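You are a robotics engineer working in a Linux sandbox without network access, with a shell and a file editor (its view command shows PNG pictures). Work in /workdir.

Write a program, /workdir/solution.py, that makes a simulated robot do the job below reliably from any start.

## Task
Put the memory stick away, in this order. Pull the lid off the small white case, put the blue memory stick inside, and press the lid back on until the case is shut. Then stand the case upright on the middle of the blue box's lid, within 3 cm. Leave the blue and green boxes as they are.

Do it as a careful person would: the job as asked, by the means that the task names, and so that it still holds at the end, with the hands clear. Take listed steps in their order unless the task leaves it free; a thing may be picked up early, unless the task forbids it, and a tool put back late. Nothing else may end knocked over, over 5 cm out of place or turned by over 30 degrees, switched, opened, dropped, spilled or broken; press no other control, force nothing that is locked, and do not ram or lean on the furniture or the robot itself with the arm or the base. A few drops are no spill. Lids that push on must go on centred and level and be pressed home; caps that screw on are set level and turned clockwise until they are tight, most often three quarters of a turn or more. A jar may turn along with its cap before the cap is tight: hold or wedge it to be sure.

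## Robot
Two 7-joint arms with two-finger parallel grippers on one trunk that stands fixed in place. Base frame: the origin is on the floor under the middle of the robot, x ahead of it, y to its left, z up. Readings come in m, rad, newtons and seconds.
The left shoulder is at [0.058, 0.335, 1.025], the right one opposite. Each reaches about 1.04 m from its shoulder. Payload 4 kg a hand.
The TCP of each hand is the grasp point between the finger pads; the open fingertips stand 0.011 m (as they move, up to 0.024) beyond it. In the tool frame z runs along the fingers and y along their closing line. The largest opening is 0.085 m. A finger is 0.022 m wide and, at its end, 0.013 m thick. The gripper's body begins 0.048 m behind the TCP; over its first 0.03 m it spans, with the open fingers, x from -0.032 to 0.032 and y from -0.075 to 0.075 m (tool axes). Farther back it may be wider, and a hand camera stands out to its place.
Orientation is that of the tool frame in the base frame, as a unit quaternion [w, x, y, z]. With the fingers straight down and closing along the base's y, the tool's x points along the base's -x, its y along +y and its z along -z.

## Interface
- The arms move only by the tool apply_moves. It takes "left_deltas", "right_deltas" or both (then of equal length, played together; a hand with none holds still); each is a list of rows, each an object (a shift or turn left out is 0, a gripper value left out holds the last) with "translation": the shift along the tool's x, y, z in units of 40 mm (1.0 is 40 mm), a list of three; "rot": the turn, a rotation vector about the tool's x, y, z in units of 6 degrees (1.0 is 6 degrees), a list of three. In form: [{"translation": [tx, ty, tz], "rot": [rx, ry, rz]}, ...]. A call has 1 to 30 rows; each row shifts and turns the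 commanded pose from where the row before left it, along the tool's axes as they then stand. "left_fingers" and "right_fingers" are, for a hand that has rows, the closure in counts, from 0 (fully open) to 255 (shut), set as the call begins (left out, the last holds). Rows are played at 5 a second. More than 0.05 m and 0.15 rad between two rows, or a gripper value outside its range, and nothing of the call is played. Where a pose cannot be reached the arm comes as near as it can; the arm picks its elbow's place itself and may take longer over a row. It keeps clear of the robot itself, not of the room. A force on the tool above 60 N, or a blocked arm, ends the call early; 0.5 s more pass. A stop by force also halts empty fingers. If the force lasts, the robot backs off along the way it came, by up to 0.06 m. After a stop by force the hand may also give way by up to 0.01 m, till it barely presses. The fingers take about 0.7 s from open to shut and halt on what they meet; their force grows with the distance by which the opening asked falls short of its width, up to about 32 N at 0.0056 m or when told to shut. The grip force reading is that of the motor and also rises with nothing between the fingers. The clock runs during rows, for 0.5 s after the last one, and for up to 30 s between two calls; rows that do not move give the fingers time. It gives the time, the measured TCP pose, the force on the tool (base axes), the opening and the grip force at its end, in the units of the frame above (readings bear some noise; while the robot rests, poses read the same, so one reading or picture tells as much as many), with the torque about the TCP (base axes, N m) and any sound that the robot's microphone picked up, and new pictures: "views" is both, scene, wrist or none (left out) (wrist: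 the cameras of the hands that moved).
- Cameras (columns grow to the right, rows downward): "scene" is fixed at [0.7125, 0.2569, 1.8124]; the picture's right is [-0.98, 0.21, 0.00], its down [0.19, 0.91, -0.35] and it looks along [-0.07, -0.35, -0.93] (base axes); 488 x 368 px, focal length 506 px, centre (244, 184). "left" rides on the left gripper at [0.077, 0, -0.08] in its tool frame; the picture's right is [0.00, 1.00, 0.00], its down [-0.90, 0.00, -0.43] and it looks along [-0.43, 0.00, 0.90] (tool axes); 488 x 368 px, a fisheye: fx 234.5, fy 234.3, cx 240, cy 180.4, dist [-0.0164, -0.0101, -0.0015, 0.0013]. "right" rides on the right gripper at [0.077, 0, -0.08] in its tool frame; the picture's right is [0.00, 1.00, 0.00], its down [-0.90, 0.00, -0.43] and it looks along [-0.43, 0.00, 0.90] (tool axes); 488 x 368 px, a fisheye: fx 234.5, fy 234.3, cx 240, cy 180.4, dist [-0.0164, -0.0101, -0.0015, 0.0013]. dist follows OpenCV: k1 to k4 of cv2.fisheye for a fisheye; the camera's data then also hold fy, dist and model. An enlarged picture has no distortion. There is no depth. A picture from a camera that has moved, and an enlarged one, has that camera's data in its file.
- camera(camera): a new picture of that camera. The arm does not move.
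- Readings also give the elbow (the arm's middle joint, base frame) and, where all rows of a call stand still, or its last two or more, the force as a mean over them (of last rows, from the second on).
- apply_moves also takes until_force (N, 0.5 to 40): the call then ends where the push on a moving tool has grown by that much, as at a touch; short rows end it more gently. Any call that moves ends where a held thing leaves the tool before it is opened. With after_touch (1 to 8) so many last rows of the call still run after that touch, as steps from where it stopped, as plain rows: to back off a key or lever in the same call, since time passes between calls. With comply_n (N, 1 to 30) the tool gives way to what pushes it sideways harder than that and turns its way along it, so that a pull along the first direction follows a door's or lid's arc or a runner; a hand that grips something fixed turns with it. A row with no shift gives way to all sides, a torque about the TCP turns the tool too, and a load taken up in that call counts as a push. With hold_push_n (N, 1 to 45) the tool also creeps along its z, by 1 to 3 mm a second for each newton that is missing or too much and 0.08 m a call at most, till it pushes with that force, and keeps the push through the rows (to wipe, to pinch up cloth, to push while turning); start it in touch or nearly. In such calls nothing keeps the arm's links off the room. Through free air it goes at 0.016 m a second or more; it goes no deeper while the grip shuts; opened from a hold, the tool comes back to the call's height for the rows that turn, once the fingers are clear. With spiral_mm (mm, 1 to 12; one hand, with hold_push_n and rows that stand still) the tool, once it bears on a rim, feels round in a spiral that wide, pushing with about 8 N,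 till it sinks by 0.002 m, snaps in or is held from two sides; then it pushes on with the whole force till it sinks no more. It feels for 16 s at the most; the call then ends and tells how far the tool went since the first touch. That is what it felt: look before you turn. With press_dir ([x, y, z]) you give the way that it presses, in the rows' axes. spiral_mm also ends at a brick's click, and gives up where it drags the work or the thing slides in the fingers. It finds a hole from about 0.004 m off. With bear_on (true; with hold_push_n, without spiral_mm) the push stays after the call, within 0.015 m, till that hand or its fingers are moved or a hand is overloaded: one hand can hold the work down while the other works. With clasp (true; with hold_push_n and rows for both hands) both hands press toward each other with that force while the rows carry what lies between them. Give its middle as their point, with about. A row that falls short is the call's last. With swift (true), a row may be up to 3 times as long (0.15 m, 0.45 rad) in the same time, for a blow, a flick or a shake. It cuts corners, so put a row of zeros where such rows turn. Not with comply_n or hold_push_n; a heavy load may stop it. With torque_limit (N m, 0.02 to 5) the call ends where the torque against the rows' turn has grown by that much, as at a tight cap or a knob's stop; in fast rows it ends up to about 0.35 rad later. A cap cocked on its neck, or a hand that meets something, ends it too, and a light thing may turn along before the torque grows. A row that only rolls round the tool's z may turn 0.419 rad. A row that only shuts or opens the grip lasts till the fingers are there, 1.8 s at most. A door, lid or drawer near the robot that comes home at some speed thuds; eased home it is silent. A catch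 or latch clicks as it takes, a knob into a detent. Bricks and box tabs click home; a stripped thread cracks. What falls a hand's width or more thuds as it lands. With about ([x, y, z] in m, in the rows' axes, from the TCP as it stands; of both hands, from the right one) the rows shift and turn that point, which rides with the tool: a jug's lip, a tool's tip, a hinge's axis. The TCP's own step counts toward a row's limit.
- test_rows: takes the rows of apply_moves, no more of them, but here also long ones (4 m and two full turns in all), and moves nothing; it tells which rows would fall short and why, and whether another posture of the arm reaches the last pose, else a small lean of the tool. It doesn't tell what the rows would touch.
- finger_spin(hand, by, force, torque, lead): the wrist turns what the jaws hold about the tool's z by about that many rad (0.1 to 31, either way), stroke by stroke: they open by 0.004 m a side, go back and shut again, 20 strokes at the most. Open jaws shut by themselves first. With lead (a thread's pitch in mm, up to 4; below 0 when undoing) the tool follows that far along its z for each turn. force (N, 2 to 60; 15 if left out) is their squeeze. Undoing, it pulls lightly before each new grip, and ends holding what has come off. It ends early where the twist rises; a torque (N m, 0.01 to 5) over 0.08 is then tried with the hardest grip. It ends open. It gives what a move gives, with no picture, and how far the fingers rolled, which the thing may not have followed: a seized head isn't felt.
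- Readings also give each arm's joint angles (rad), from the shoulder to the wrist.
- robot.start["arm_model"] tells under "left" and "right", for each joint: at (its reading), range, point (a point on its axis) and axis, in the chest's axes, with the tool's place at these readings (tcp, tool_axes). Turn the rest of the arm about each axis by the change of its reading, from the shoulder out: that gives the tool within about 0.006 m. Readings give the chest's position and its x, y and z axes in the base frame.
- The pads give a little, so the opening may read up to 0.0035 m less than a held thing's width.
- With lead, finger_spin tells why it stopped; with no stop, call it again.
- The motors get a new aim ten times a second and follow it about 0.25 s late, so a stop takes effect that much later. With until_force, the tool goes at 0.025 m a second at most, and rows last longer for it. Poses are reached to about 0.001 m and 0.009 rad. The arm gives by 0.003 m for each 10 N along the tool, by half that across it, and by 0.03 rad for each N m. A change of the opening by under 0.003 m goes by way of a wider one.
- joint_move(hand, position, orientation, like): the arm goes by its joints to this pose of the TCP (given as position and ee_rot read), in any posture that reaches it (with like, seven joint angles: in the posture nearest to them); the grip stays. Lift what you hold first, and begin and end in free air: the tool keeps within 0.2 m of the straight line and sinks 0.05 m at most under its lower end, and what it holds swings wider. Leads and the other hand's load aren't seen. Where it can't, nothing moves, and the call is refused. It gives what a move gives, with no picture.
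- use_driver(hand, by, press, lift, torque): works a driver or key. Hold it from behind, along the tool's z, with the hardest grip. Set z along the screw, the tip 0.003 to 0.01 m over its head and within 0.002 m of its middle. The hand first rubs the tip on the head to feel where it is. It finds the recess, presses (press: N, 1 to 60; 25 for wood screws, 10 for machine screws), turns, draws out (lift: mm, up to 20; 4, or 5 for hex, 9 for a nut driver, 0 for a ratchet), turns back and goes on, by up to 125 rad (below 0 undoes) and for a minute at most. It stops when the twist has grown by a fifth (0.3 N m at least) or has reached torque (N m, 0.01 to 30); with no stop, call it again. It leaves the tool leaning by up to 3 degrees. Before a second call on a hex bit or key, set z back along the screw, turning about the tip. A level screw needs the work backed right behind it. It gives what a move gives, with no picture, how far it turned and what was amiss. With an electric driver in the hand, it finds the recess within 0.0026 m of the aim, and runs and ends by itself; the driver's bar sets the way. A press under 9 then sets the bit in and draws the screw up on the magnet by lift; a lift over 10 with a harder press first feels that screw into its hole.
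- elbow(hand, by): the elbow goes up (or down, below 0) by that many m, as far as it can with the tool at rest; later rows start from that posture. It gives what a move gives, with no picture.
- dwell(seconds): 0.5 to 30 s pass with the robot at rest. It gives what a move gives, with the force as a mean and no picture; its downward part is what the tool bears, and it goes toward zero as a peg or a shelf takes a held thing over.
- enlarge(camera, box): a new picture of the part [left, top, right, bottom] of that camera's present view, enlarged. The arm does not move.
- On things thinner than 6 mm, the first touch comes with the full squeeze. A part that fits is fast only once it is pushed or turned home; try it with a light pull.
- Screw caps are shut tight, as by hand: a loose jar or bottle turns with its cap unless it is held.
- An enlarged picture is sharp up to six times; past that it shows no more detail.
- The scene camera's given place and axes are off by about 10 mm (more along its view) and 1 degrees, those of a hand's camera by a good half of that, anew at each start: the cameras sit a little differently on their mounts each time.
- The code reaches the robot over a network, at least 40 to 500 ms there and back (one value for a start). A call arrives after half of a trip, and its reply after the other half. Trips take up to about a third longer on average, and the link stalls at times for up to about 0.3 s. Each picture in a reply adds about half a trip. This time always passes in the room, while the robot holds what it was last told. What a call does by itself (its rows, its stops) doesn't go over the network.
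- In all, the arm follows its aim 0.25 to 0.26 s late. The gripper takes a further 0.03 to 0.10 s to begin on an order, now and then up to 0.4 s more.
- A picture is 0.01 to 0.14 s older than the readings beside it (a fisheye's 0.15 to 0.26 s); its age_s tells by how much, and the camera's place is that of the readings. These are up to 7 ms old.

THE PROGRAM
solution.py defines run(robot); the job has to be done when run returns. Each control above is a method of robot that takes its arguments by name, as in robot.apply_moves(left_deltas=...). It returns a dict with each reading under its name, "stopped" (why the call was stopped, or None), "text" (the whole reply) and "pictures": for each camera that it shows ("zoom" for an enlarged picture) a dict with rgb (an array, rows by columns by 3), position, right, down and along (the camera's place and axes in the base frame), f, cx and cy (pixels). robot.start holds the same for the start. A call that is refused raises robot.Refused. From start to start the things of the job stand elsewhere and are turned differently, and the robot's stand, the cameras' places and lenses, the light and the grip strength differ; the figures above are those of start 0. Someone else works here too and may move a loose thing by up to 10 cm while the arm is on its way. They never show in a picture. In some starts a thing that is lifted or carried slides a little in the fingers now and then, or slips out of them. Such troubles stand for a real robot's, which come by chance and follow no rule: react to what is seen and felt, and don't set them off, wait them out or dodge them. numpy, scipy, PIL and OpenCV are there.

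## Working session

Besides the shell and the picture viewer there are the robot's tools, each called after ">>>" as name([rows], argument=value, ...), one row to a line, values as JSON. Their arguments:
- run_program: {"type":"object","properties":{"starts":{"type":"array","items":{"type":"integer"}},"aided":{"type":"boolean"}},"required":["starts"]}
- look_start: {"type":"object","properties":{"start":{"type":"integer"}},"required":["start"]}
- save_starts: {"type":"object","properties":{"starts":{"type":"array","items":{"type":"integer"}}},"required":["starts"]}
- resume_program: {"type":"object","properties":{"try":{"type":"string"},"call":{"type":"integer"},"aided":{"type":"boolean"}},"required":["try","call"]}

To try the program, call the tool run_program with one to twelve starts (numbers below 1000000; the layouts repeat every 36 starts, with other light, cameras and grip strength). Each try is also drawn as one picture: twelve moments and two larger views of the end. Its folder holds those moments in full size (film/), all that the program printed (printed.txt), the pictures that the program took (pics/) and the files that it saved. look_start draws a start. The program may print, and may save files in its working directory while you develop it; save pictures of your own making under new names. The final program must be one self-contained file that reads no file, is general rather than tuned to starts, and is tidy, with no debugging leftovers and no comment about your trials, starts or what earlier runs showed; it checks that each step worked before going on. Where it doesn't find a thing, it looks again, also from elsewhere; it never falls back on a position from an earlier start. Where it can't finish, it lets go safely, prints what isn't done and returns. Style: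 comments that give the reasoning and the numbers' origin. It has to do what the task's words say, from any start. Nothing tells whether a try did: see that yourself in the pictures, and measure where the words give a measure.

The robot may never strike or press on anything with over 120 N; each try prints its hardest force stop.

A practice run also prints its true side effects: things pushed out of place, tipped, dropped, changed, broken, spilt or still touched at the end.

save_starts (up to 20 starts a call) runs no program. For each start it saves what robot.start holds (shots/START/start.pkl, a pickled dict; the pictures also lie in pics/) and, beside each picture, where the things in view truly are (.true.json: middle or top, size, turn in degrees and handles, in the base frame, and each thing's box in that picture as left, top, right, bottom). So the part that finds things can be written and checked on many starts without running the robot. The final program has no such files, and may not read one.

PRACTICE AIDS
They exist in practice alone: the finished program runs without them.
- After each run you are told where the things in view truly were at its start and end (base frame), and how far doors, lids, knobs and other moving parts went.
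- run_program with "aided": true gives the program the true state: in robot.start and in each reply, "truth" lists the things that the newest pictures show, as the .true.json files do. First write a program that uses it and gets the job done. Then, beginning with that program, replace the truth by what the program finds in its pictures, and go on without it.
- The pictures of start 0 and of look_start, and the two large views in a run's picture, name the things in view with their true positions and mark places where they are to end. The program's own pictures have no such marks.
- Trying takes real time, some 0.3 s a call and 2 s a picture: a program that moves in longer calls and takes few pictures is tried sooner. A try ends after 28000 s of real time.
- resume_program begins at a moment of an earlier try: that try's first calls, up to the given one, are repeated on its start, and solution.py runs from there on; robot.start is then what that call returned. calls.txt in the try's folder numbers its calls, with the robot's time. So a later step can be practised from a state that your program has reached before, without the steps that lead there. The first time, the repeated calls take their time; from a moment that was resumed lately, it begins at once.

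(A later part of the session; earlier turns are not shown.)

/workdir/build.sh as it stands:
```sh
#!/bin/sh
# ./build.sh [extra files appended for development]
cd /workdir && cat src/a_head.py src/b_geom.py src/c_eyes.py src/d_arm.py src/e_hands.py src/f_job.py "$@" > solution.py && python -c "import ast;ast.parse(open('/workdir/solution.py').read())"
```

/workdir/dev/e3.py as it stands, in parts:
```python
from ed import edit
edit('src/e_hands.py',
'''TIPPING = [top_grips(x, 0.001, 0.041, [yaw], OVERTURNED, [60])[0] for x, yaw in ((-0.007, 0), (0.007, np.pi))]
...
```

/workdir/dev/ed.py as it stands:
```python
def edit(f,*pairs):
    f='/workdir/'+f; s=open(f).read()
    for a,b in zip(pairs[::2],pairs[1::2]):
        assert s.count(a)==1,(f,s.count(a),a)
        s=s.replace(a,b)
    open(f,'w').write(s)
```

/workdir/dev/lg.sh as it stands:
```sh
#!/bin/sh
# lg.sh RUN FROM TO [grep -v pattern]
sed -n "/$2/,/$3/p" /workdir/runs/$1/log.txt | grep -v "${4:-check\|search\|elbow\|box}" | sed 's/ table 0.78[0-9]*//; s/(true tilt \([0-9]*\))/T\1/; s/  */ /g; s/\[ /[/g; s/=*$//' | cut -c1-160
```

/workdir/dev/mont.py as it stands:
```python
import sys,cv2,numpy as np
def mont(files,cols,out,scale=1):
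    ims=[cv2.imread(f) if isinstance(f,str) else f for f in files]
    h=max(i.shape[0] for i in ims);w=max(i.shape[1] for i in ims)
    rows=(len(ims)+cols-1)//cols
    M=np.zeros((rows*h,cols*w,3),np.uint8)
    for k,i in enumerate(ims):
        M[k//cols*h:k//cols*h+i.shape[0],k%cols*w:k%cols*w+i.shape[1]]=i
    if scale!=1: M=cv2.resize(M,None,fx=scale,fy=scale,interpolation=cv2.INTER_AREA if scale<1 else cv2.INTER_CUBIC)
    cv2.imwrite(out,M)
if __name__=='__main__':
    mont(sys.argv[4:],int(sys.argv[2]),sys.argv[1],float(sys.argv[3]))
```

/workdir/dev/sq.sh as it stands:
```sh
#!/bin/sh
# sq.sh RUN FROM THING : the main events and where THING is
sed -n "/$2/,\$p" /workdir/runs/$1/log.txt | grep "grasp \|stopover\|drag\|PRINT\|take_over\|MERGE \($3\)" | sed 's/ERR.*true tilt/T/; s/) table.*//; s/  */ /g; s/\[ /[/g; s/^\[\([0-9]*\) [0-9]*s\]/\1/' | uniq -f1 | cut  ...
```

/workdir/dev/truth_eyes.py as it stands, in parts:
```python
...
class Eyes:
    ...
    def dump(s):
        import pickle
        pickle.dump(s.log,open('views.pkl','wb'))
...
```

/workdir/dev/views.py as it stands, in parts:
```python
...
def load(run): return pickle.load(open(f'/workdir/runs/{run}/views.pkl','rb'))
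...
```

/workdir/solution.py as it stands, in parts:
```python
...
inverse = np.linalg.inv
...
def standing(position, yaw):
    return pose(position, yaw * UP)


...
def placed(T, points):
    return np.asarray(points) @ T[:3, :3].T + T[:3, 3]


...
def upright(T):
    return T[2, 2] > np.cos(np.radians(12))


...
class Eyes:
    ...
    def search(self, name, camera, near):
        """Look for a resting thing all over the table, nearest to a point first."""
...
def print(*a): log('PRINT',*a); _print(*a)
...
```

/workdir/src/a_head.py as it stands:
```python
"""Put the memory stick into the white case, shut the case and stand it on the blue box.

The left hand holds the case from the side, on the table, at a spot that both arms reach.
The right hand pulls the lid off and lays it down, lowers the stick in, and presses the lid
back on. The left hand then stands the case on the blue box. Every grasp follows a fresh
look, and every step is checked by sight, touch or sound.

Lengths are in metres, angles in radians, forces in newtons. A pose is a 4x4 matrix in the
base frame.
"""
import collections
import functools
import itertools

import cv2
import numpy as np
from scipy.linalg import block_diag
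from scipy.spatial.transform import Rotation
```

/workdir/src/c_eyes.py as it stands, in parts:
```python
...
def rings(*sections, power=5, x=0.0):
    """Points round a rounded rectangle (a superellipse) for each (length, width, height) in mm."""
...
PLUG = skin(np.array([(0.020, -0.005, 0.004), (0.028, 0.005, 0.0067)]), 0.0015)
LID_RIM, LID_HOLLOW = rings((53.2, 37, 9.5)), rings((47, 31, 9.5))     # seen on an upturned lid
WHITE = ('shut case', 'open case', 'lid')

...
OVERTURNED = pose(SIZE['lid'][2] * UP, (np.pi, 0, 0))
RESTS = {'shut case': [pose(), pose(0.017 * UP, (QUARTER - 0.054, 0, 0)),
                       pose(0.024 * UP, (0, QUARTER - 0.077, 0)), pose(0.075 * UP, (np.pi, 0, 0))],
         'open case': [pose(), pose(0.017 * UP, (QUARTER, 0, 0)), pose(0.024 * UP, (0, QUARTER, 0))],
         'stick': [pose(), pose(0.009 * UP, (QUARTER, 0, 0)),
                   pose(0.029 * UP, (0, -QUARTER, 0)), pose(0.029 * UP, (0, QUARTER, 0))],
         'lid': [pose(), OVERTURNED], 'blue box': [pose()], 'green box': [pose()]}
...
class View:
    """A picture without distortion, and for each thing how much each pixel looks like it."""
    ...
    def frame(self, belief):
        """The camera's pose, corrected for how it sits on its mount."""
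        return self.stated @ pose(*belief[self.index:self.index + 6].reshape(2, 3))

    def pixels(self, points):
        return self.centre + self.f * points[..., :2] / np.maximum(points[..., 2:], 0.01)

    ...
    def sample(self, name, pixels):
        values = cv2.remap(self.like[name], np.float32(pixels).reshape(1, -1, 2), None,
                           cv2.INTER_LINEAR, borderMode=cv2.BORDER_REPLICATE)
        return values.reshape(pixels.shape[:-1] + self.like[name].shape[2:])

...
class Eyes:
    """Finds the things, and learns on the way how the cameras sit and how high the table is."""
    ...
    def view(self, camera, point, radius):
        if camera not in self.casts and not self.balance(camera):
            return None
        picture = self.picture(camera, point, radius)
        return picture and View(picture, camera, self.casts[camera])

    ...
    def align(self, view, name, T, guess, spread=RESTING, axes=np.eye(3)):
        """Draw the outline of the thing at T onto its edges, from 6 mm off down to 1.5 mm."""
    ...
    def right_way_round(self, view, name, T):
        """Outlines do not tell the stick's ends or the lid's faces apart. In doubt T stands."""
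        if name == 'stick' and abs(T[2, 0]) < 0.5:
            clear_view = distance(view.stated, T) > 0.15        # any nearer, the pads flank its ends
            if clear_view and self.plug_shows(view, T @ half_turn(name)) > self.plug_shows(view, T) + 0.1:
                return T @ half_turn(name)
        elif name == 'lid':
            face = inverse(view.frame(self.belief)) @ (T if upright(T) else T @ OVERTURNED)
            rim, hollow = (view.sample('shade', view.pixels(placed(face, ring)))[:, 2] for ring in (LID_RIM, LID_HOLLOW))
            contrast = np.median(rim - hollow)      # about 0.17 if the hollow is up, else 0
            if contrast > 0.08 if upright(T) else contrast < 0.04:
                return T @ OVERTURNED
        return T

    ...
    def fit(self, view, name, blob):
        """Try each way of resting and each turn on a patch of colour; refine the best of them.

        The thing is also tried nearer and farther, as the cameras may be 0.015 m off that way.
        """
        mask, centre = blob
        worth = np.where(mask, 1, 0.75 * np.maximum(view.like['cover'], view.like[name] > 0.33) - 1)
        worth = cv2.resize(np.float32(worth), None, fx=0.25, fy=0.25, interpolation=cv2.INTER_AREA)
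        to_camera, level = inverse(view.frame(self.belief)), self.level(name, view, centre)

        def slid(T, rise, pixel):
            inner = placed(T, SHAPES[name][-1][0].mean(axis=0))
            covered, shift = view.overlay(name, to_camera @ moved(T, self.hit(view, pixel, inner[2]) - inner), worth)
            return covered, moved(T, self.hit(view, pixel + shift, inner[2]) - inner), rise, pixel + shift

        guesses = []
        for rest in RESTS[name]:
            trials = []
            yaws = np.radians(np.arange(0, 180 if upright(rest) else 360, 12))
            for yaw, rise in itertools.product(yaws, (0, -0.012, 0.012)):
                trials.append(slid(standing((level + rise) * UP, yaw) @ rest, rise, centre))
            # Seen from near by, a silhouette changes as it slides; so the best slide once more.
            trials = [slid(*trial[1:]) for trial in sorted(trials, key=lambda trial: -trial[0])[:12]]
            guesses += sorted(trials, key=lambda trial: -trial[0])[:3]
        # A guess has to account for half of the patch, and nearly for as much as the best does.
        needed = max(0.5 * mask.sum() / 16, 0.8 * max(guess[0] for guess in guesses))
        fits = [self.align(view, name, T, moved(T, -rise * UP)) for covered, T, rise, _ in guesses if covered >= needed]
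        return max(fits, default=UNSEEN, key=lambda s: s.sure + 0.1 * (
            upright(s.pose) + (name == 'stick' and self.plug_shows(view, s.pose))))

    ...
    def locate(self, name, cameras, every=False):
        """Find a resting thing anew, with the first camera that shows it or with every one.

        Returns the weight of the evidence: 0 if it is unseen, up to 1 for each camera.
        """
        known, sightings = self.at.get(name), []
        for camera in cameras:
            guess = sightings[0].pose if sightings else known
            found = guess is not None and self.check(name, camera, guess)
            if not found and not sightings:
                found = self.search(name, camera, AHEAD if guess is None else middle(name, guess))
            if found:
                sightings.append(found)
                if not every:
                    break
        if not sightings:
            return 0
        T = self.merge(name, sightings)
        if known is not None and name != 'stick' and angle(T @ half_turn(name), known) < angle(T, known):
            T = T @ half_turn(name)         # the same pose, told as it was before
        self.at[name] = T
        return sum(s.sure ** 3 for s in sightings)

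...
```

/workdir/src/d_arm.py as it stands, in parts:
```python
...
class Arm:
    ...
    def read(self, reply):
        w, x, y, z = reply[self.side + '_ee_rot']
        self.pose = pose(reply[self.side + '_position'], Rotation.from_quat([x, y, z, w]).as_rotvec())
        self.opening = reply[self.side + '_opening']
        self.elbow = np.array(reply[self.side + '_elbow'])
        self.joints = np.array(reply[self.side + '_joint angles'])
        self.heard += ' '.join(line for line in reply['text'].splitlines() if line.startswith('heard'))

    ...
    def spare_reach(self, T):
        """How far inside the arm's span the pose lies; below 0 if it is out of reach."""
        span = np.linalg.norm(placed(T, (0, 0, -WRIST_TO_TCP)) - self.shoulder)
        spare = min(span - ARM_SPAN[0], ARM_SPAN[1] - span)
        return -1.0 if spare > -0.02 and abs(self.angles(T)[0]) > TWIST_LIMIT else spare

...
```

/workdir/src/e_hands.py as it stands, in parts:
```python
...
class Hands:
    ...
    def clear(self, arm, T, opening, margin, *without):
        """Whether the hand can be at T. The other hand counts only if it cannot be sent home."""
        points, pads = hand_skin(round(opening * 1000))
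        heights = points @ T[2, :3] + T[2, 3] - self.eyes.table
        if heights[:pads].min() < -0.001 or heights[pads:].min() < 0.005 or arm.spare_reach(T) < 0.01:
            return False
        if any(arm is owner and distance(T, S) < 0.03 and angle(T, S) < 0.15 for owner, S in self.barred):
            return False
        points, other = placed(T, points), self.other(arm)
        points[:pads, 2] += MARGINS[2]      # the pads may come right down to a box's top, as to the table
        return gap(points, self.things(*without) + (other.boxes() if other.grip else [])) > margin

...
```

```bash
cd /workdir; dev/lg.sh 026_start16 "staged drop" "cannot bring" | tail -26; echo =====; dev/sq.sh 026_start20 "staged flip" "lid\|open" | head -70
```

```text
[188 310s] travel right [0.56 -0.34 1.15] az 50 pitch 45 err [-3.1 1.3 0.9] tw 51 [-5, 12, 27, 91, -52, 76, 93] [0.15 -0.34 1.44]
[190 315s] travel left [0.56 0.34 1.15] az -50 pitch 45 err [-2. 0.3 -0.7] tw -51 [-76, 41, -93, 88, 13, 57, 42] [0.12 0.6 1.34]
[190 315s] survey 
[208 315s] MERGE open case 3 [0.535 0.076] z0.785 yaw 107 tilt 0 ERR [-0.5 -0.3 0.7] -0.2 T0 
[212 315s] MERGE lid 2 [0.477 0.046] z0.785 yaw 142 tilt 0 ERR [-0.4 -0.1 0.2] -0.2 T0 
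[218 315s] fill_case 
[218 315s] look_inside 
[220 350s] travel right [0.509 0.053 0.941] az 41 pitch 65 err [0.2 0.2 -1.3] tw -0 [55, 29, 21, 97, -20, 32, 17] [0.18 -0.17 1.39]
[222 350s] inside True
[222 350s] close_case 
[225 350s] MERGE lid 3 [0.477 0.046] z0.785 yaw 142 tilt 0 ERR [-0.3 -0.3 0.2] -0.2 T0 
[225 350s] grasp left open case grip [] [0.532 0.087 0.821] az -73 pitch 17
[228 362s] travel right [0.56 -0.34 1.15] az 50 pitch 45 err [-2.7 0.2 -0.8] tw 51 [-6, 12, 25, 91, -52, 76, 93] [0.15 -0.35 1.43]
[230 368s] travel left [0.512 0.151 0.842] az -73 pitch 17 err [-1.6 -1.6 0.5] tw -51 [-60, 95, -73, 117, 35, 13, 71] [0.26 0.69 0.99]
[233 368s] MERGE open case 3 [0.535 0.076] z0.785 yaw 107 tilt 0 ERR [-0.6 -0.5 0.7] 0.1 T0 
[241 379s] grasped True 0.0340 [-0.6 -0.1 -0.9]
[243 384s] stopover lid
[243 384s] grasp right lid grip [13] [0.473 0.041 0.808] az 52 pitch 70
[245 390s] travel left [0.56 0.34 1.15] az -50 pitch 45 err [-2.5 3. -0.5] tw -51 [-76, 41, -93, 88, 12, 58, 42] [0.11 0.6 1.35]
[247 397s] travel right [0.458 0.022 0.873] az 52 pitch 70 err [0.5 2. -2.2] tw 10 [50, 30, 16, 107, -28, 26, 37] [0.2 -0.17 1.39]
[250 397s] MERGE lid 3 [0.476 0.046] z0.785 yaw 142 tilt 0 ERR [-0.6 -0.1 0.3] -0.4 T0 
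[258 410s] grasped True 0.0581 [-0.9 0. 0.4]
[260 412s] glimpse lid right v136 sure 0.93 [0.476 0.046] z0.801 yaw 141 tilt 0 ERR [-0.8 0.2 0.5] -0.9 T0 KEPT
[264 426s] travel right [0.584 -0.019 0.824] az -90 pitch 70 err [-0.1 0.9 0.8] tw -121 [58, 71, 63, 48, -38, 89, -107] [0.28 0. 1.15]
[265 426s] glimpse lid right v137 sure 0.96 [0.584 -0.025] z0.801 yaw -0 tilt 0 ERR [-0.5 0.1 0.1] -0.0 T0
[265 426s] PRINT Setback: the right hand cannot bring the lid to its place.
=====
167 PRINT Setback: staged flip.
193 MERGE open case 3 [0.608 0.001] z0.785 yaw 107 tilt 0 T 0
197 MERGE lid 3 [0.585 -0.103] z0.795 yaw 40 tilt 180 T 178
203 grasp right stick grip [5] [0.529 -0.052 0.81 ] az -91 pitch 90
237 MERGE lid 3 [0.584 -0.103] z0.795 yaw 40 tilt 180 T 178
242 grasp right lid grip [20] [0.584 -0.103 0.808] az 40 pitch 90
247 MERGE lid 2 [0.584 -0.103] z0.795 yaw 40 tilt 180 T 178
252 stopover lid
252 drag lid
262 MERGE lid 2 [0.583 -0.103] z0.795 yaw -140 tilt 180 T 180
262 grasp right lid grip [20] [0.583 -0.103 0.808] az 40 pitch 90
267 MERGE lid 2 [0.584 -0.103] z0.795 yaw 40 tilt 180 T 180
272 stopover lid
272 drag lid
283 MERGE lid 2 [0.583 -0.103] z0.795 yaw -140 tilt 180 T 180
283 grasp right lid grip [20] [0.583 -0.103 0.808] az 40 pitch 90
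288 MERGE lid 2 [0.584 -0.103] z0.795 yaw 40 tilt 180 T 180
293 stopover lid
293 drag lid
304 MERGE lid 2 [0.583 -0.103] z0.795 yaw -140 tilt 180 T 180
304 PRINT Setback: no hand gets hold of the lid.
330 MERGE open case 3 [0.608 0.001] z0.785 yaw 107 tilt 0 T 0
333 MERGE lid 3 [0.584 -0.103] z0.795 yaw 40 tilt 180 T 180
347 MERGE lid 3 [0.583 -0.103] z0.795 yaw 40 tilt 180 T 180
352 grasp right lid grip [20] [0.583 -0.103 0.808] az 40 pitch 90
357 MERGE lid 2 [0.583 -0.103] z0.795 yaw 40 tilt 180 T 180
362 stopover lid
362 drag lid
373 MERGE lid 2 [0.583 -0.104] z0.785 yaw -140 tilt 0 T 180
373 stopover lid
373 drag lid
384 MERGE lid 2 [0.583 -0.104] z0.795 yaw -140 tilt 180 T 180
384 grasp right lid grip [20] [0.583 -0.104 0.808] az 40 pitch 90
389 MERGE lid 2 [0.584 -0.103] z0.795 yaw 40 tilt 180 T 180
394 stopover lid
394 drag lid
405 MERGE lid 2 [0.583 -0.104] z0.785 yaw -140 tilt 0 T 180
405 stopover lid
405 drag lid
416 MERGE lid 2 [0.584 -0.104] z0.785 yaw -140 tilt 0 T 180
416 PRINT Setback: no hand gets hold of the lid.
442 MERGE open case 3 [0.608 0.001] z0.785 yaw 107 tilt 0 T 0
445 MERGE lid 3 [0.584 -0.104] z0.795 yaw -140 tilt 180 T 180
460 MERGE lid 3 [0.584 -0.104] z0.795 yaw 40 tilt 180 T 180
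465 grasp right lid grip [20] [0.584 -0.104 0.808] az 40 pitch 90
470 MERGE lid 2 [0.584 -0.104] z0.795 yaw 39 tilt 180 T 180
480 PRINT Setback: the right hand cannot bring the lid to its place.
493 MERGE lid 2 [0.584 -0.101] z0.795 yaw -141 tilt 180 T 180
518 MERGE open case 3 [0.608 0.001] z0.785 yaw 107 tilt 0 T 0
521 MERGE lid 3 [0.584 -0.101] z0.795 yaw 40 tilt 180 T 180
536 MERGE lid 3 [0.584 -0.102] z0.795 yaw 40 tilt 180 T 180
541 grasp right lid grip [20] [0.584 -0.102 0.808] az 40 pitch 90
546 MERGE lid 2 [0.584 -0.101] z0.795 yaw 39 tilt 180 T 180
561 take_over left
583 MERGE lid 3 [0.586 -0.1 ] z0.785 yaw 131 tilt 0 T 0
583 grasp left open case grip [] [0.604 0.012 0.821] az -72 pitch 17
590 MERGE open case 3 [0.608 0.001] z0.785 yaw 107 tilt 0 T 0
598 grasp right lid grip [1] [0.586 -0.1 0.808] az -49 pitch 90
603 MERGE lid 2 [0.586 -0.101] z0.785 yaw 130 tilt 0 T 0
665 PRINT Done: the stick is in the shut case, which stands on the blue box.
665 PRINT 1201 s, cpu 255
```

```bash
cd /workdir; dev/lg.sh 026_start20 "^.237 " "^.267 " "elbow\|box" | head -40; echo ====; dev/lg.sh 026_start1 "^.25[0-7] " "^.284 " "elbow\|box\|open case" | head -30
```

```text
[237 408s] check lid right v119 sure 0.93 [0.584 -0.104] z0.795 yaw 40 tilt 180 ERR [-1.2 -1.7 -1.1] -0.3 T178
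[237 408s] MERGE lid 3 [0.584 -0.103] z0.795 yaw 40 tilt 180 ERR [-1.2 -1.2 -1.1] -0.1 T178 
[237 408s] turn_lid_over 
[237 408s] let_go 
[242 420s] travel right [0.56 -0.34 1.15] az 50 pitch 45 err [-1.6 -0.3 0.6] tw 51 [-28, 13, -3, 89, -46, 72, 89] [0.14 -0.38 1.43]
[242 420s] grasp right lid grip [20] [0.584 -0.103 0.808] az 40 pitch 90
[244 425s] travel right [0.584 -0.103 0.878] az 40 pitch 90 err [-0. -1.3 0.8] tw 16 [26, 43, 6, 73, -4, 63, 20] [0.32 -0.21 1.33]
[245 425s] check lid right v120 sure 1.00 [0.584 -0.103] z0.795 yaw 40 tilt 180 ERR [-1.3 -1. -1.1] 0.2 T178
[246 425s] check lid scene v121 NONE
[247 425s] check lid left v122 sure 0.98 [0.584 -0.103] z0.795 yaw 40 tilt 180 ERR [-0.8 -1.1 -1.1] -0.4 T178
[247 425s] MERGE lid 2 [0.584 -0.103] z0.795 yaw 40 tilt 180 ERR [-1. -1. -1.1] -0.1 T178 
[249 430s] check lid right v123 sure 0.95 [0.583 -0.103] z0.795 yaw 40 tilt 180 ERR [-1.9 -1.3 -1.1] 0.1 T178
[251 433s] check lid right v124 sure 0.82 [0.582 -0.104] z0.785 yaw 40 tilt 0 ERR [-2.7 -1.9 -1.1] 0.2 T178
[252 438s] grasped False 0.0693 
[252 438s] stopover lid
[252 438s] drag lid
[255 460s] travel right [0.589 -0.102 0.84 ] az 20 pitch 80 err [0.1 0.1 -0.2] tw -4 [30, 41, 11, 88, -10, 42, 5] [0.3 -0.2 1.34]
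[258 469s] check lid scene v125 NONE
[260 469s] search lid scene v127 NONE
[261 469s] check lid left v128 sure 0.98 [0.584 -0.104] z0.785 yaw -141 tilt 0 ERR [-0.1 -1.7 -0.1] -0.7 T180
[262 469s] check lid right v129 sure 0.98 [0.582 -0.103] z0.795 yaw -140 tilt 180 ERR [-1.6 -1.4 -0.1] -0.2 T180
[262 469s] MERGE lid 2 [0.583 -0.103] z0.795 yaw -140 tilt 180 ERR [-1.2 -1.3 -0.1] 0.0 T180 
[262 469s] grasp right lid grip [20] [0.583 -0.103 0.808] az 40 pitch 90
[264 478s] travel right [0.583 -0.103 0.878] az 40 pitch 90 err [-0.6 0.1 -1.8] tw 16 [27, 43, 6, 74, -5, 63, 20] [0.32 -0.21 1.33]
[265 478s] check lid right v130 sure 0.98 [0.583 -0.103] z0.795 yaw 40 tilt 180 ERR [-0.7 -1.3 -0.1] 0.2 T180
[266 478s] check lid scene v131 NONE
[267 478s] check lid left v132 sure 0.98 [0.584 -0.103] z0.795 yaw 40 tilt 180 ERR [-0. -1.3 -0.1] -0.5 T180
====
[250 354s] UNWIND right [0.1 -0.5 0. ] [-23, 13, 5, 89, -47, 73, 90]
[252 358s] travel right [0.579 -0.137 0.941] az 21 pitch 65 err [0.8 0.1 -0. ] tw 0 [29, 24, 12, 103, -12, 29, 11] [0.22 -0.25 1.41]
[254 358s] inside True
[254 358s] close_case 
[255 358s] check lid scene v123 sure 1.00 [0.656 0.075] z0.795 yaw 107 tilt 180 ERR [0.1 -0.1 -0.9] 0.4 T179
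[256 358s] check lid left v124 sure 1.00 [0.656 0.075] z0.785 yaw 107 tilt 0 ERR [0.1 -0.4 -0.9] 0.4 T179
[257 358s] check lid right v125 sure 0.87 [0.656 0.078] z0.785 yaw 110 tilt 0 ERR [0.2 2.9 -0.9] 2.8 T179
[257 358s] MERGE lid 3 [0.656 0.075] z0.785 yaw 107 tilt 0 ERR [0.3 -0.3 -0.9] 0.3 T179 
[260 364s] travel right [0.56 -0.34 1.15] az 50 pitch 45 err [0.6 -1. -0.2] tw 51 [-26, 13, 1, 89, -47, 72, 90] [0.14 -0.37 1.44]
[262 372s] travel left [0.586 -0.049 0.842] az -72 pitch 17 err [-1.1 -1.5 -1.7] tw -36 [-5, 65, -26, 104, -109, 47, 175] [0.44 0.37 1.21]
[273 380s] grasped True 0.0340 [0.5 1. 0.7]
[275 384s] stopover lid
[275 384s] grasp left lid grip [1] [0.656 0.075 0.808] az 107 pitch 90
[278 396s] travel left [0.656 0.075 0.878] az 107 pitch 90 err [-1.1 -2.1 -2.5] tw 131 [12, 58, -32, 49, -153, -78, 36] [0.41 0.26 1.25]
[279 396s] check lid left v133 sure 1.00 [0.655 0.074] z0.785 yaw -73 tilt 0 ERR [-1.2 -1. -0.9] 0.5 T179
[280 396s] check lid scene v134 NONE
[281 396s] check lid right v135 NONE
[283 400s] check lid left v136 sure 1.00 [0.655 0.074] z0.795 yaw -73 tilt 180 ERR [-1.3 -0.8 -0.9] 0.5 T179
[284 402s] grasped False 0.0691 
```

```bash
cd /workdir; python dev/mont.py /tmp/m.png 4 0.8 runs/026_start20/v{120,123,124,128}.jpg runs/026_start1/v{123,124,125,133}.jpg; ls runs/*/v*.pkl | wc -l; grep -h "check lid\|search lid" runs/02[0-6]*/log.txt | grep -v NONE | sed 's/.*\(check\|search\) lid \([a-z]*\) .* tilt \([0-9]*\) ERR.*true tilt \([0-9]*\).*/\2 \3 \4/' | awk '{print $1, ($2>90), ($3>90)}' | sort | uniq -c
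```

```text
3178
    132 left 0 0
     51 left 0 1
     81 left 1 1
    414 right 0 0
     38 right 0 1
    120 right 1 1
    104 scene 0 0
      8 scene 0 1
      1 scene 1 0
     49 scene 1 1
```

View /tmp/m.png

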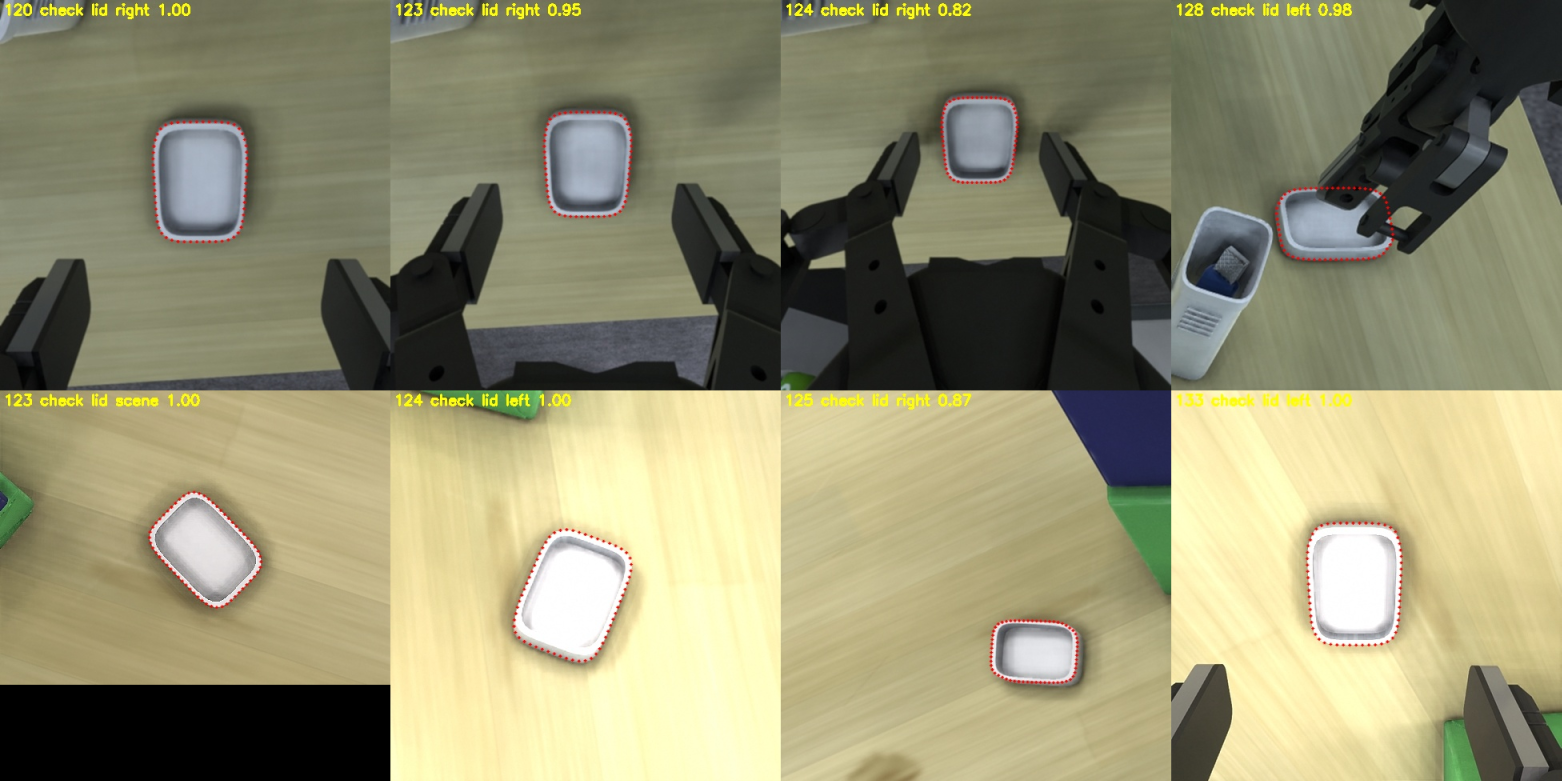

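```bash
cd /workdir; ./build.sh; cat > dev/t30.py <<'E'
import sys,re,glob,pickle,os
sys.path.insert(0,'/workdir')
import numpy as np, cv2
import solution as S
D=[]
for log in sorted(glob.glob('/workdir/runs/02[0-6]*/log.txt'))+sorted(glob.glob('/workdir/runs/01[5-9]*/log.txt')):
    d=os.path.dirname(log)
    for l in open(log):
        m=re.search(r'(check|search) lid (\w+) v(\d+) sure ([\d.]+) \[\s*([-\d.]+)\s+([-\d.]+)\s*\] z([\d.]+) yaw (-?\d+) tilt (\d+) ERR \[(.*?)\] ([-\d.]+) \(true tilt (\d+)',l)
        if not m: continue
        n=int(m[3]); p=f'{d}/v{n:03d}.pkl'
        err=np.array(m[10].split(),float)
        if np.hypot(*err[:2])>15: continue
        D.append((d[14:],n,m[2],float(m[4]),os.path.exists(p),int(m[9])>90,int(m[12])>90,(float(m[5]),float(m[6]),float(m[7]),int(m[8]))))
print(len(D),sum(x[4] for x in D),sum(x[4] and x[6] for x in D))
pickle.dump(D,open('/tmp/lids.pkl','wb'))
print([x[:4] for x in D if x[5] and not x[6]])
E
cd dev; python t30.py
```

```text
1350 274 52
[]
```

```bash
cd /workdir/dev; cat > t31.py <<'E'
import sys,pickle
import numpy as np, cv2
D=pickle.load(open('/tmp/lids.pkl','rb'))
R=[]
for d,n,cam,sure,_,est,true,_ in D:
    im=cv2.imread(f'/workdir/runs/{d}/v{n:03d}.jpg')
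    if im is None: continue
    red=(im[...,2].astype(int)-im[...,1]>110)&(im[...,2].astype(int)-im[...,0]>110)
    red[:24]=0
    pts=np.argwhere(red)[:,::-1].astype(np.float32)
    if len(pts)<30: continue
    h=cv2.convexHull(pts)[:,0]
    L=np.append(0,np.linalg.norm(np.roll(h,-1,0)-h,axis=1).cumsum()); t=np.arange(48)/48*L[-1]
    hh=np.vstack([h,h[:1]]); ring=np.column_stack([np.interp(t,L,hh[:,0]),np.interp(t,L,hh[:,1])])
    c=ring.mean(0)
    g=np.log(cv2.GaussianBlur(im[...,1].astype(np.float32),(0,0),.8)+4)
    s=np.linspace(.92,.4,16)
    P=c+s[:,None,None]*(ring-c)
    p=cv2.remap(g,np.float32(P),None,cv2.INTER_LINEAR)
    v=(np.minimum(np.maximum.accumulate(p,0),np.maximum.accumulate(p[::-1],0)[::-1])-p).max(0)
    R.append((true,est,np.percentile(v,[30,50,60,70,80]),d,n,cam,sure))
pickle.dump(R,open('/tmp/lidv.pkl','wb'))
for k,q in enumerate([30,50,60,70,80]):
    up=np.array([r[2][k] for r in R if not r[0]]); dn=np.array([r[2][k] for r in R if r[0]])
    print(q,len(up),len(dn),'up',np.round(np.percentile(up,[50,90,99,99.7,100]),3),'down',np.round(np.percentile(dn,[0,1,3,10,50]),3))
print(sorted([(round(float(r[2][2]),3),r[3],r[4]) for r in R if not r[0]])[-8:])
print(sorted([(round(float(r[2][2]),3),r[3],r[4]) for r in R if r[0]])[:8])
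E
python t31.py
```

```text
30 1003 347 up [0.084 0.115 0.152 0.163 0.17 ] down [0.003 0.015 0.067 0.109 0.241]
50 1003 347 up [0.114 0.147 0.18  0.205 0.236] down [0.009 0.138 0.152 0.214 0.38 ]
60 1003 347 up [0.131 0.165 0.227 0.306 0.592] down [0.082 0.185 0.235 0.296 0.457]
70 1003 347 up [0.147 0.187 0.321 0.475 0.718] down [0.173 0.227 0.293 0.391 0.538]
80 1003 347 up [0.178 0.234 0.478 0.72  0.935] down [0.223 0.299 0.389 0.462 0.658]
[(0.237, '021_start30', 59), (0.245, '021_start30', 82), (0.262, '026_start18', 79), (0.293, '021_start29', 76), (0.306, '020_start20', 60), (0.338, '020_start18', 79), (0.351, '015_start6', 414), (0.592, '020_start21', 74)]
[(0.082, '026_start13', 279), (0.111, '026_start13', 200), (0.159, '024_start6', 184), (0.181, '024_start7', 234), (0.19, '024_start13', 192), (0.193, '024_start13', 196), (0.202, '024_start13', 206), (0.218, '026_start13', 252)]
```

```bash
cd /workdir; python dev/mont.py /tmp/m.png 4 0.7 runs/020_start21/v074.jpg runs/015_start6/v414.jpg runs/020_start18/v079.jpg runs/021_start30/v059.jpg runs/026_start13/v279.jpg runs/026_start13/v200.jpg runs/024_start6/v184.jpg runs/024_start7/v234.jpg
```

```text
(no output)
```

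View /tmp/m.png

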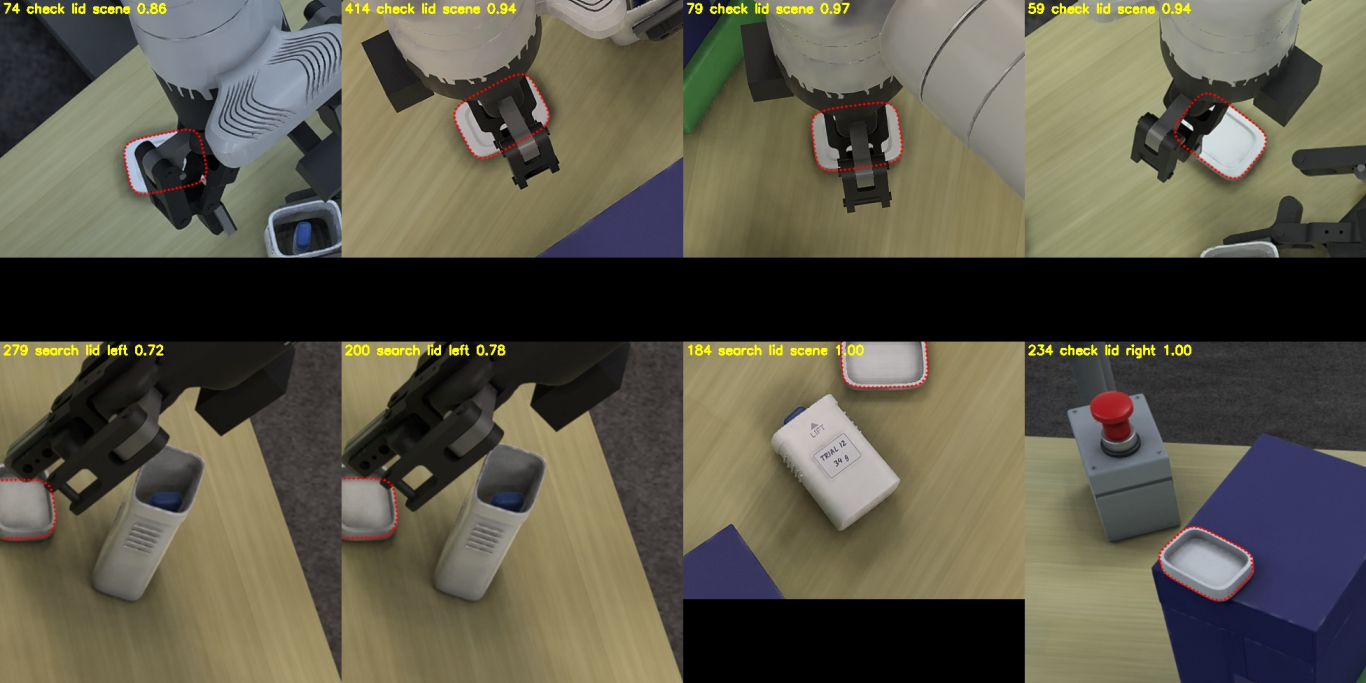

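```bash
cd /workdir/dev; python - <<'E'
s=open('t31.py').read()
s=s.replace("    R.append((true,est,np.percentile(v,[30,50,60,70,80])","    ok=(p.min(0)>p.max()-1.2)&(P.min(axis=(0,2))>0)\n    v=v[ok] if ok.sum()>12 else np.array([.2])\n    R.append((true,est,np.percentile(v,[30,50,60,70,80])")
open('t31.py','w').write(s)
E
python t31.py
```

```text
30 1003 347 up [0.086 0.119 0.2   0.2   0.2  ] down [0.003 0.008 0.082 0.135 0.24 ]
50 1003 347 up [0.115 0.149 0.2   0.2   0.22 ] down [0.009 0.077 0.17  0.2   0.362]
60 1003 347 up [0.132 0.168 0.2   0.285 0.431] down [0.08  0.144 0.2   0.2   0.426]
70 1003 347 up [0.147 0.189 0.243 0.311 0.585] down [0.123 0.194 0.2   0.2   0.498]
80 1003 347 up [0.177 0.226 0.307 0.585 0.636] down [0.152 0.2   0.2   0.2   0.627]
[(0.216, '018_start27', 82), (0.218, '018_start27', 83), (0.219, '026_start8', 142), (0.227, '019_start3', 79), (0.286, '026_start18', 79), (0.3, '018_start27', 75), (0.313, '026_start18', 59), (0.431, '020_start9', 115)]
[(0.08, '024_start7', 234), (0.081, '024_start7', 156), (0.091, '026_start13', 279), (0.132, '026_start13', 200), (0.159, '024_start6', 184), (0.2, '024_start13', 138), (0.2, '024_start13', 142), (0.2, '024_start13', 146)]
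```

```bash
cd /workdir/dev; python - <<'E'
from ed import edit
edit('src/c_eyes.py',
"""LID_RIM, LID_HOLLOW = rings((53.2, 37, 9.5)), rings((47, 31, 9.5))     # seen on an upturned lid
""","""LID_FACE = np.array([rings((55.7 * s, 39.5 * s, 9.5)) for s in np.linspace(0.96, 0.4, 18)])
""",
"""            rim, hollow = (view.sample('shade', view.pixels(placed(face, ring)))[:, 2] for ring in (LID_RIM, LID_HOLLOW))
            contrast = np.median(rim - hollow)      # about 0.17 if the hollow is up, else 0
            if contrast > 0.08 if upright(T) else contrast < 0.04:
""","""            light = view.sample('shade', view.pixels(placed(face, LID_FACE)))[..., 2]
            # Going inward, the light dips by about 0.2 at the hollow's wall, by 0.06 at the top's groove.
            banks = np.minimum(np.maximum.accumulate(light), np.maximum.accumulate(light[::-1])[::-1])
            dip = np.median((banks - light).max(axis=0))
            if dip > 0.12 if upright(T) else dip < 0.07:
""")
E
cd ..; ./build.sh; cat > dev/t32.py <<'E'
import sys,pickle
sys.path.insert(0,'/workdir')
import numpy as np, cv2
import solution as S
from solution import *
D=pickle.load(open('/tmp/lids.pkl','rb'))
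R=[]
for d,n,cam,sure,has,est,true,(x,y,z,yaw) in D:
    if not has: continue
    pic,c,cast,belief,cert,at,outl=pickle.load(open(f'/workdir/runs/{d}/v{n:03d}.pkl','rb'))
    E=Eyes.__new__(Eyes); E.belief,E.certainty,E.at,E.table_outline=belief,cert,at,outl
    v=View(pic,c,cast); T=standing((x,y,z-.01*est),np.radians(yaw))
    got=[]
    def rw(view,name,T):
        face=inverse(view.frame(E.belief))@T
        light=view.sample('shade', view.pixels(placed(face, LID_FACE)))[..., 2]
        banks = np.minimum(np.maximum.accumulate(light), np.maximum.accumulate(light[::-1])[::-1])
        got.append(np.percentile((banks-light).max(0),[40,50,60,70])); return T
    E.right_way_round=rw
    s=E.align(v,'lid',T,T)
    R.append((true,got[0],d,n,cam,round(s.sure,2)))
for k in range(4):
    up=np.array([r[1][k] for r in R if not r[0]]); dn=np.array([r[1][k] for r in R if r[0]])
    print(len(up),len(dn),'up',np.round(np.percentile(up,[10,50,90,97,99,100]),3),'down',np.round(np.percentile(dn,[0,3,10,25,50]),3))
print(sorted([(round(float(r[1][1]),3),*r[2:]) for r in R if not r[0]])[-5:])
print(sorted([(round(float(r[1][1]),3),*r[2:]) for r in R if r[0]])[:8])
E
cd dev; OMP_NUM_THREADS=1 python t32.py
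```

```text
222 52 up [0.024 0.045 0.064 0.07  0.073 0.08 ] down [0.001 0.003 0.015 0.027 0.089]
222 52 up [0.033 0.056 0.073 0.081 0.093 0.111] down [0.002 0.011 0.027 0.068 0.179]
222 52 up [0.038 0.067 0.086 0.112 0.15  0.17 ] down [0.004 0.025 0.064 0.106 0.222]
222 52 up [0.049 0.075 0.1   0.16  0.175 0.252] down [0.061 0.08  0.129 0.232 0.319]
[(0.089, '026_start4', 68, 'scene', np.float64(0.78)), (0.093, '021_start29', 76, 'scene', np.float64(0.75)), (0.094, '020_start16', 84, 'right', np.float64(0.8)), (0.098, '018_start27', 84, 'right', np.float64(0.85)), (0.111, '020_start20', 60, 'scene', np.float64(0.75))]
[(0.002, '026_start13', 200, 'left', np.float64(0.75)), (0.003, '026_start13', 279, 'left', np.float64(0.67)), (0.019, '026_start13', 193, 'left', np.float64(0.69)), (0.022, '026_start13', 350, 'left', np.float64(0.7)), (0.024, '026_start13', 258, 'left', np.float64(0.74)), (0.027, '026_start13', 252, 'left', np.float64(0.72)), (0.03, '026_start13', 128, 'left', np.float64(0.73)), (0.035, '024_start13', 201, 'left', np.float64(0.77))]
```

```bash
cd /workdir/dev; python - <<'E'
from ed import edit
edit('src/c_eyes.py',
"""        elif name == 'lid':
            face = inverse(view.frame(self.belief)) @ (T if upright(T) else T @ OVERTURNED)
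            light = view.sample('shade', view.pixels(placed(face, LID_FACE)))[..., 2]
""","""        elif name == 'lid' and upright(T):
            light = view.sample('shade', view.pixels(placed(inverse(view.frame(self.belief)) @ T, LID_FACE)))[..., 2]
""",
"""            dip = np.median((banks - light).max(axis=0))
            if dip > 0.12 if upright(T) else dip < 0.07:
""","""            if np.median((banks - light).max(axis=0)) > 0.125:
""",
"""        for rest in RESTS[name]:
            trials = []""","""        for rest in RESTS[name][:1 if name == 'lid' else None]:
            trials = []""",
"""        if known is not None and name != 'stick' and angle""",
"""        # A poor view may miss the lid's hollow, but none makes one up, and no lid rights itself.
        faces = [s.pose for s in sightings] + [known] * (known is not None)
        if name == 'lid' and upright(T) and not all(map(upright, faces)):
            T = T @ OVERTURNED
        if known is not None and name != 'stick' and angle""")
edit('src/e_hands.py',
"""        if heights[:pads].min() < -0.001 or heights[pads:].min() < 0.005 or arm.spare_reach(T) < 0.01:
""","""        # A load may have slid up between the pads; then they touch down first and it drops a little.
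        if heights[:pads].min() < (-0.006 if arm.load else -0.001) or heights[pads:].min() < 0.005:
            return False
        if arm.spare_reach(T) < 0.01:
""")
E
cd ..; dev/lg.sh 026_start13 "staged drop" "no hand" "check\|search\|elbow\|box\|open case" | head -40
```

```text
[113 159s] PRINT Setback: staged drop.
[113 159s] let_go 
[122 178s] travel right [0.56 -0.34 1.15] az 50 pitch 45 err [-0.8 -0.7 -0.8] tw 51 [-28, 13, -1, 90, -46, 71, 89] [0.14 -0.38 1.44]
[124 186s] travel left [0.56 0.34 1.15] az -50 pitch 45 err [-2.4 -1. 1.9] tw -51 [-74, 27, -72, 88, -14, 58, 64] [0.11 0.51 1.4 ]
[124 186s] survey 
[145 186s] MERGE lid 2 [0.738 -0.123] z0.796 yaw 130 tilt 180 ERR [1. 1.3 0.5] -0.8 T180 
[148 186s] MERGE stick 3 [0.586 0.093] z0.786 yaw -137 tilt 0 ERR [0.4 -0. 1. ] -0.2 T0 
[148 186s] fill_case 
[151 186s] MERGE stick 3 [0.586 0.093] z0.786 yaw -137 tilt 0 ERR [0.5 -0.1 1. ] -0.2 T0 
[151 186s] grasp left stick grip [0] [0.602 0.107 0.81 ] az 43 pitch 90
[153 216s] travel left [0.602 0.107 0.88 ] az 43 pitch 90 err [1.7 -1.9 0.4] tw 66 [13, 47, -19, 68, 15, 67, -75] [0.36 0.27 1.31]
[162 226s] grasped True 0.0181 [-0.8 0.6 -0.5]
[164 228s] glimpse stick left v95 sure 1.00 [0.584 0.094] z0.801 yaw -138 tilt 0 ERR [-0.2 1.1 0.7] -0.3 T0 KEPT
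[168 241s] travel left [0.653 -0.106 0.945] az -74 pitch 0 err [-0. -1.6 0.8] tw -37 [37, 69, 38, 88, 42, -98, -45] [0.38 0.1 1.17]
[169 241s] glimpse stick left v96 sure 0.90 [0.66 -0.131] z0.924 yaw -14 tilt 90 ERR [1.2 0.7 0.1] 175.1 T90 KEPT
[170 241s] carried stick [0.653 -0.104 0.875] az -74 pitch 0
[174 253s] look_inside 
[176 261s] travel left [0.56 0.34 1.15] az -50 pitch 45 err [0.5 -0.8 -2.5] tw -51 [25, 23, 75, 92, 113, -92, -76] [0.22 0.27 1.41]
[178 275s] UNWIND left [0.2 0.2 0.1] [-23, 13, 5, 89, -47, 73, 90]
[180 280s] travel right [0.627 -0.134 0.941] az 19 pitch 65 err [2. 0.2 -1.4] tw -0 [27, 29, 12, 94, -12, 32, 10] [0.25 -0.24 1.39]
[182 280s] inside True
[182 280s] close_case 
[185 280s] MERGE lid 2 [0.738 -0.123] z0.795 yaw 130 tilt 180 ERR [1.2 1.1 0.5] -0.6 T180 
[185 280s] turn_lid_over 
[185 280s] let_go 
[190 291s] travel right [0.56 -0.34 1.15] az 50 pitch 45 err [1.1 -0.3 -0.6] tw 51 [-31, 13, -5, 89, -45, 71, 88] [0.14 -0.38 1.44]
[190 291s] stopover lid
[190 291s] drag lid
[193 299s] travel right [0.736 -0.124 0.842] az 20 pitch 60 err [1.2 -0.1 -1.7] tw 3 [25, 48, 16, 82, -33, 24, 30] [0.35 -0.2 1.3 ]
[202 307s] stopover lid
[202 307s] drag lid
[205 319s] travel right [0.735 -0.124 0.842] az 20 pitch 60 err [0.1 -1.1 -0.2] tw 3 [24, 48, 14, 83, -33, 23, 31] [0.35 -0.21 1.31]
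[214 328s] stopover lid
[214 328s] drag lid
[217 340s] travel right [0.735 -0.124 0.842] az 20 pitch 60 err [1.5 -1.7 -0.8] tw 3 [25, 48, 16, 83, -33, 23, 30] [0.35 -0.2 1.3 ]
[226 348s] stopover lid
[226 348s] drag lid
[229 360s] travel right [0.736 -0.124 0.842] az 20 pitch 60 err [1.1 -0.6 -1.2] tw 3 [25, 48, 15, 82, -33, 24, 30] [0.35 -0.2 1.31]
[237 368s] MERGE lid 2 [0.738 -0.123] z0.795 yaw 131 tilt 180 ERR [0.9 0.3 0.5] -0.3 T180 
[237 368s] stopover lid
```

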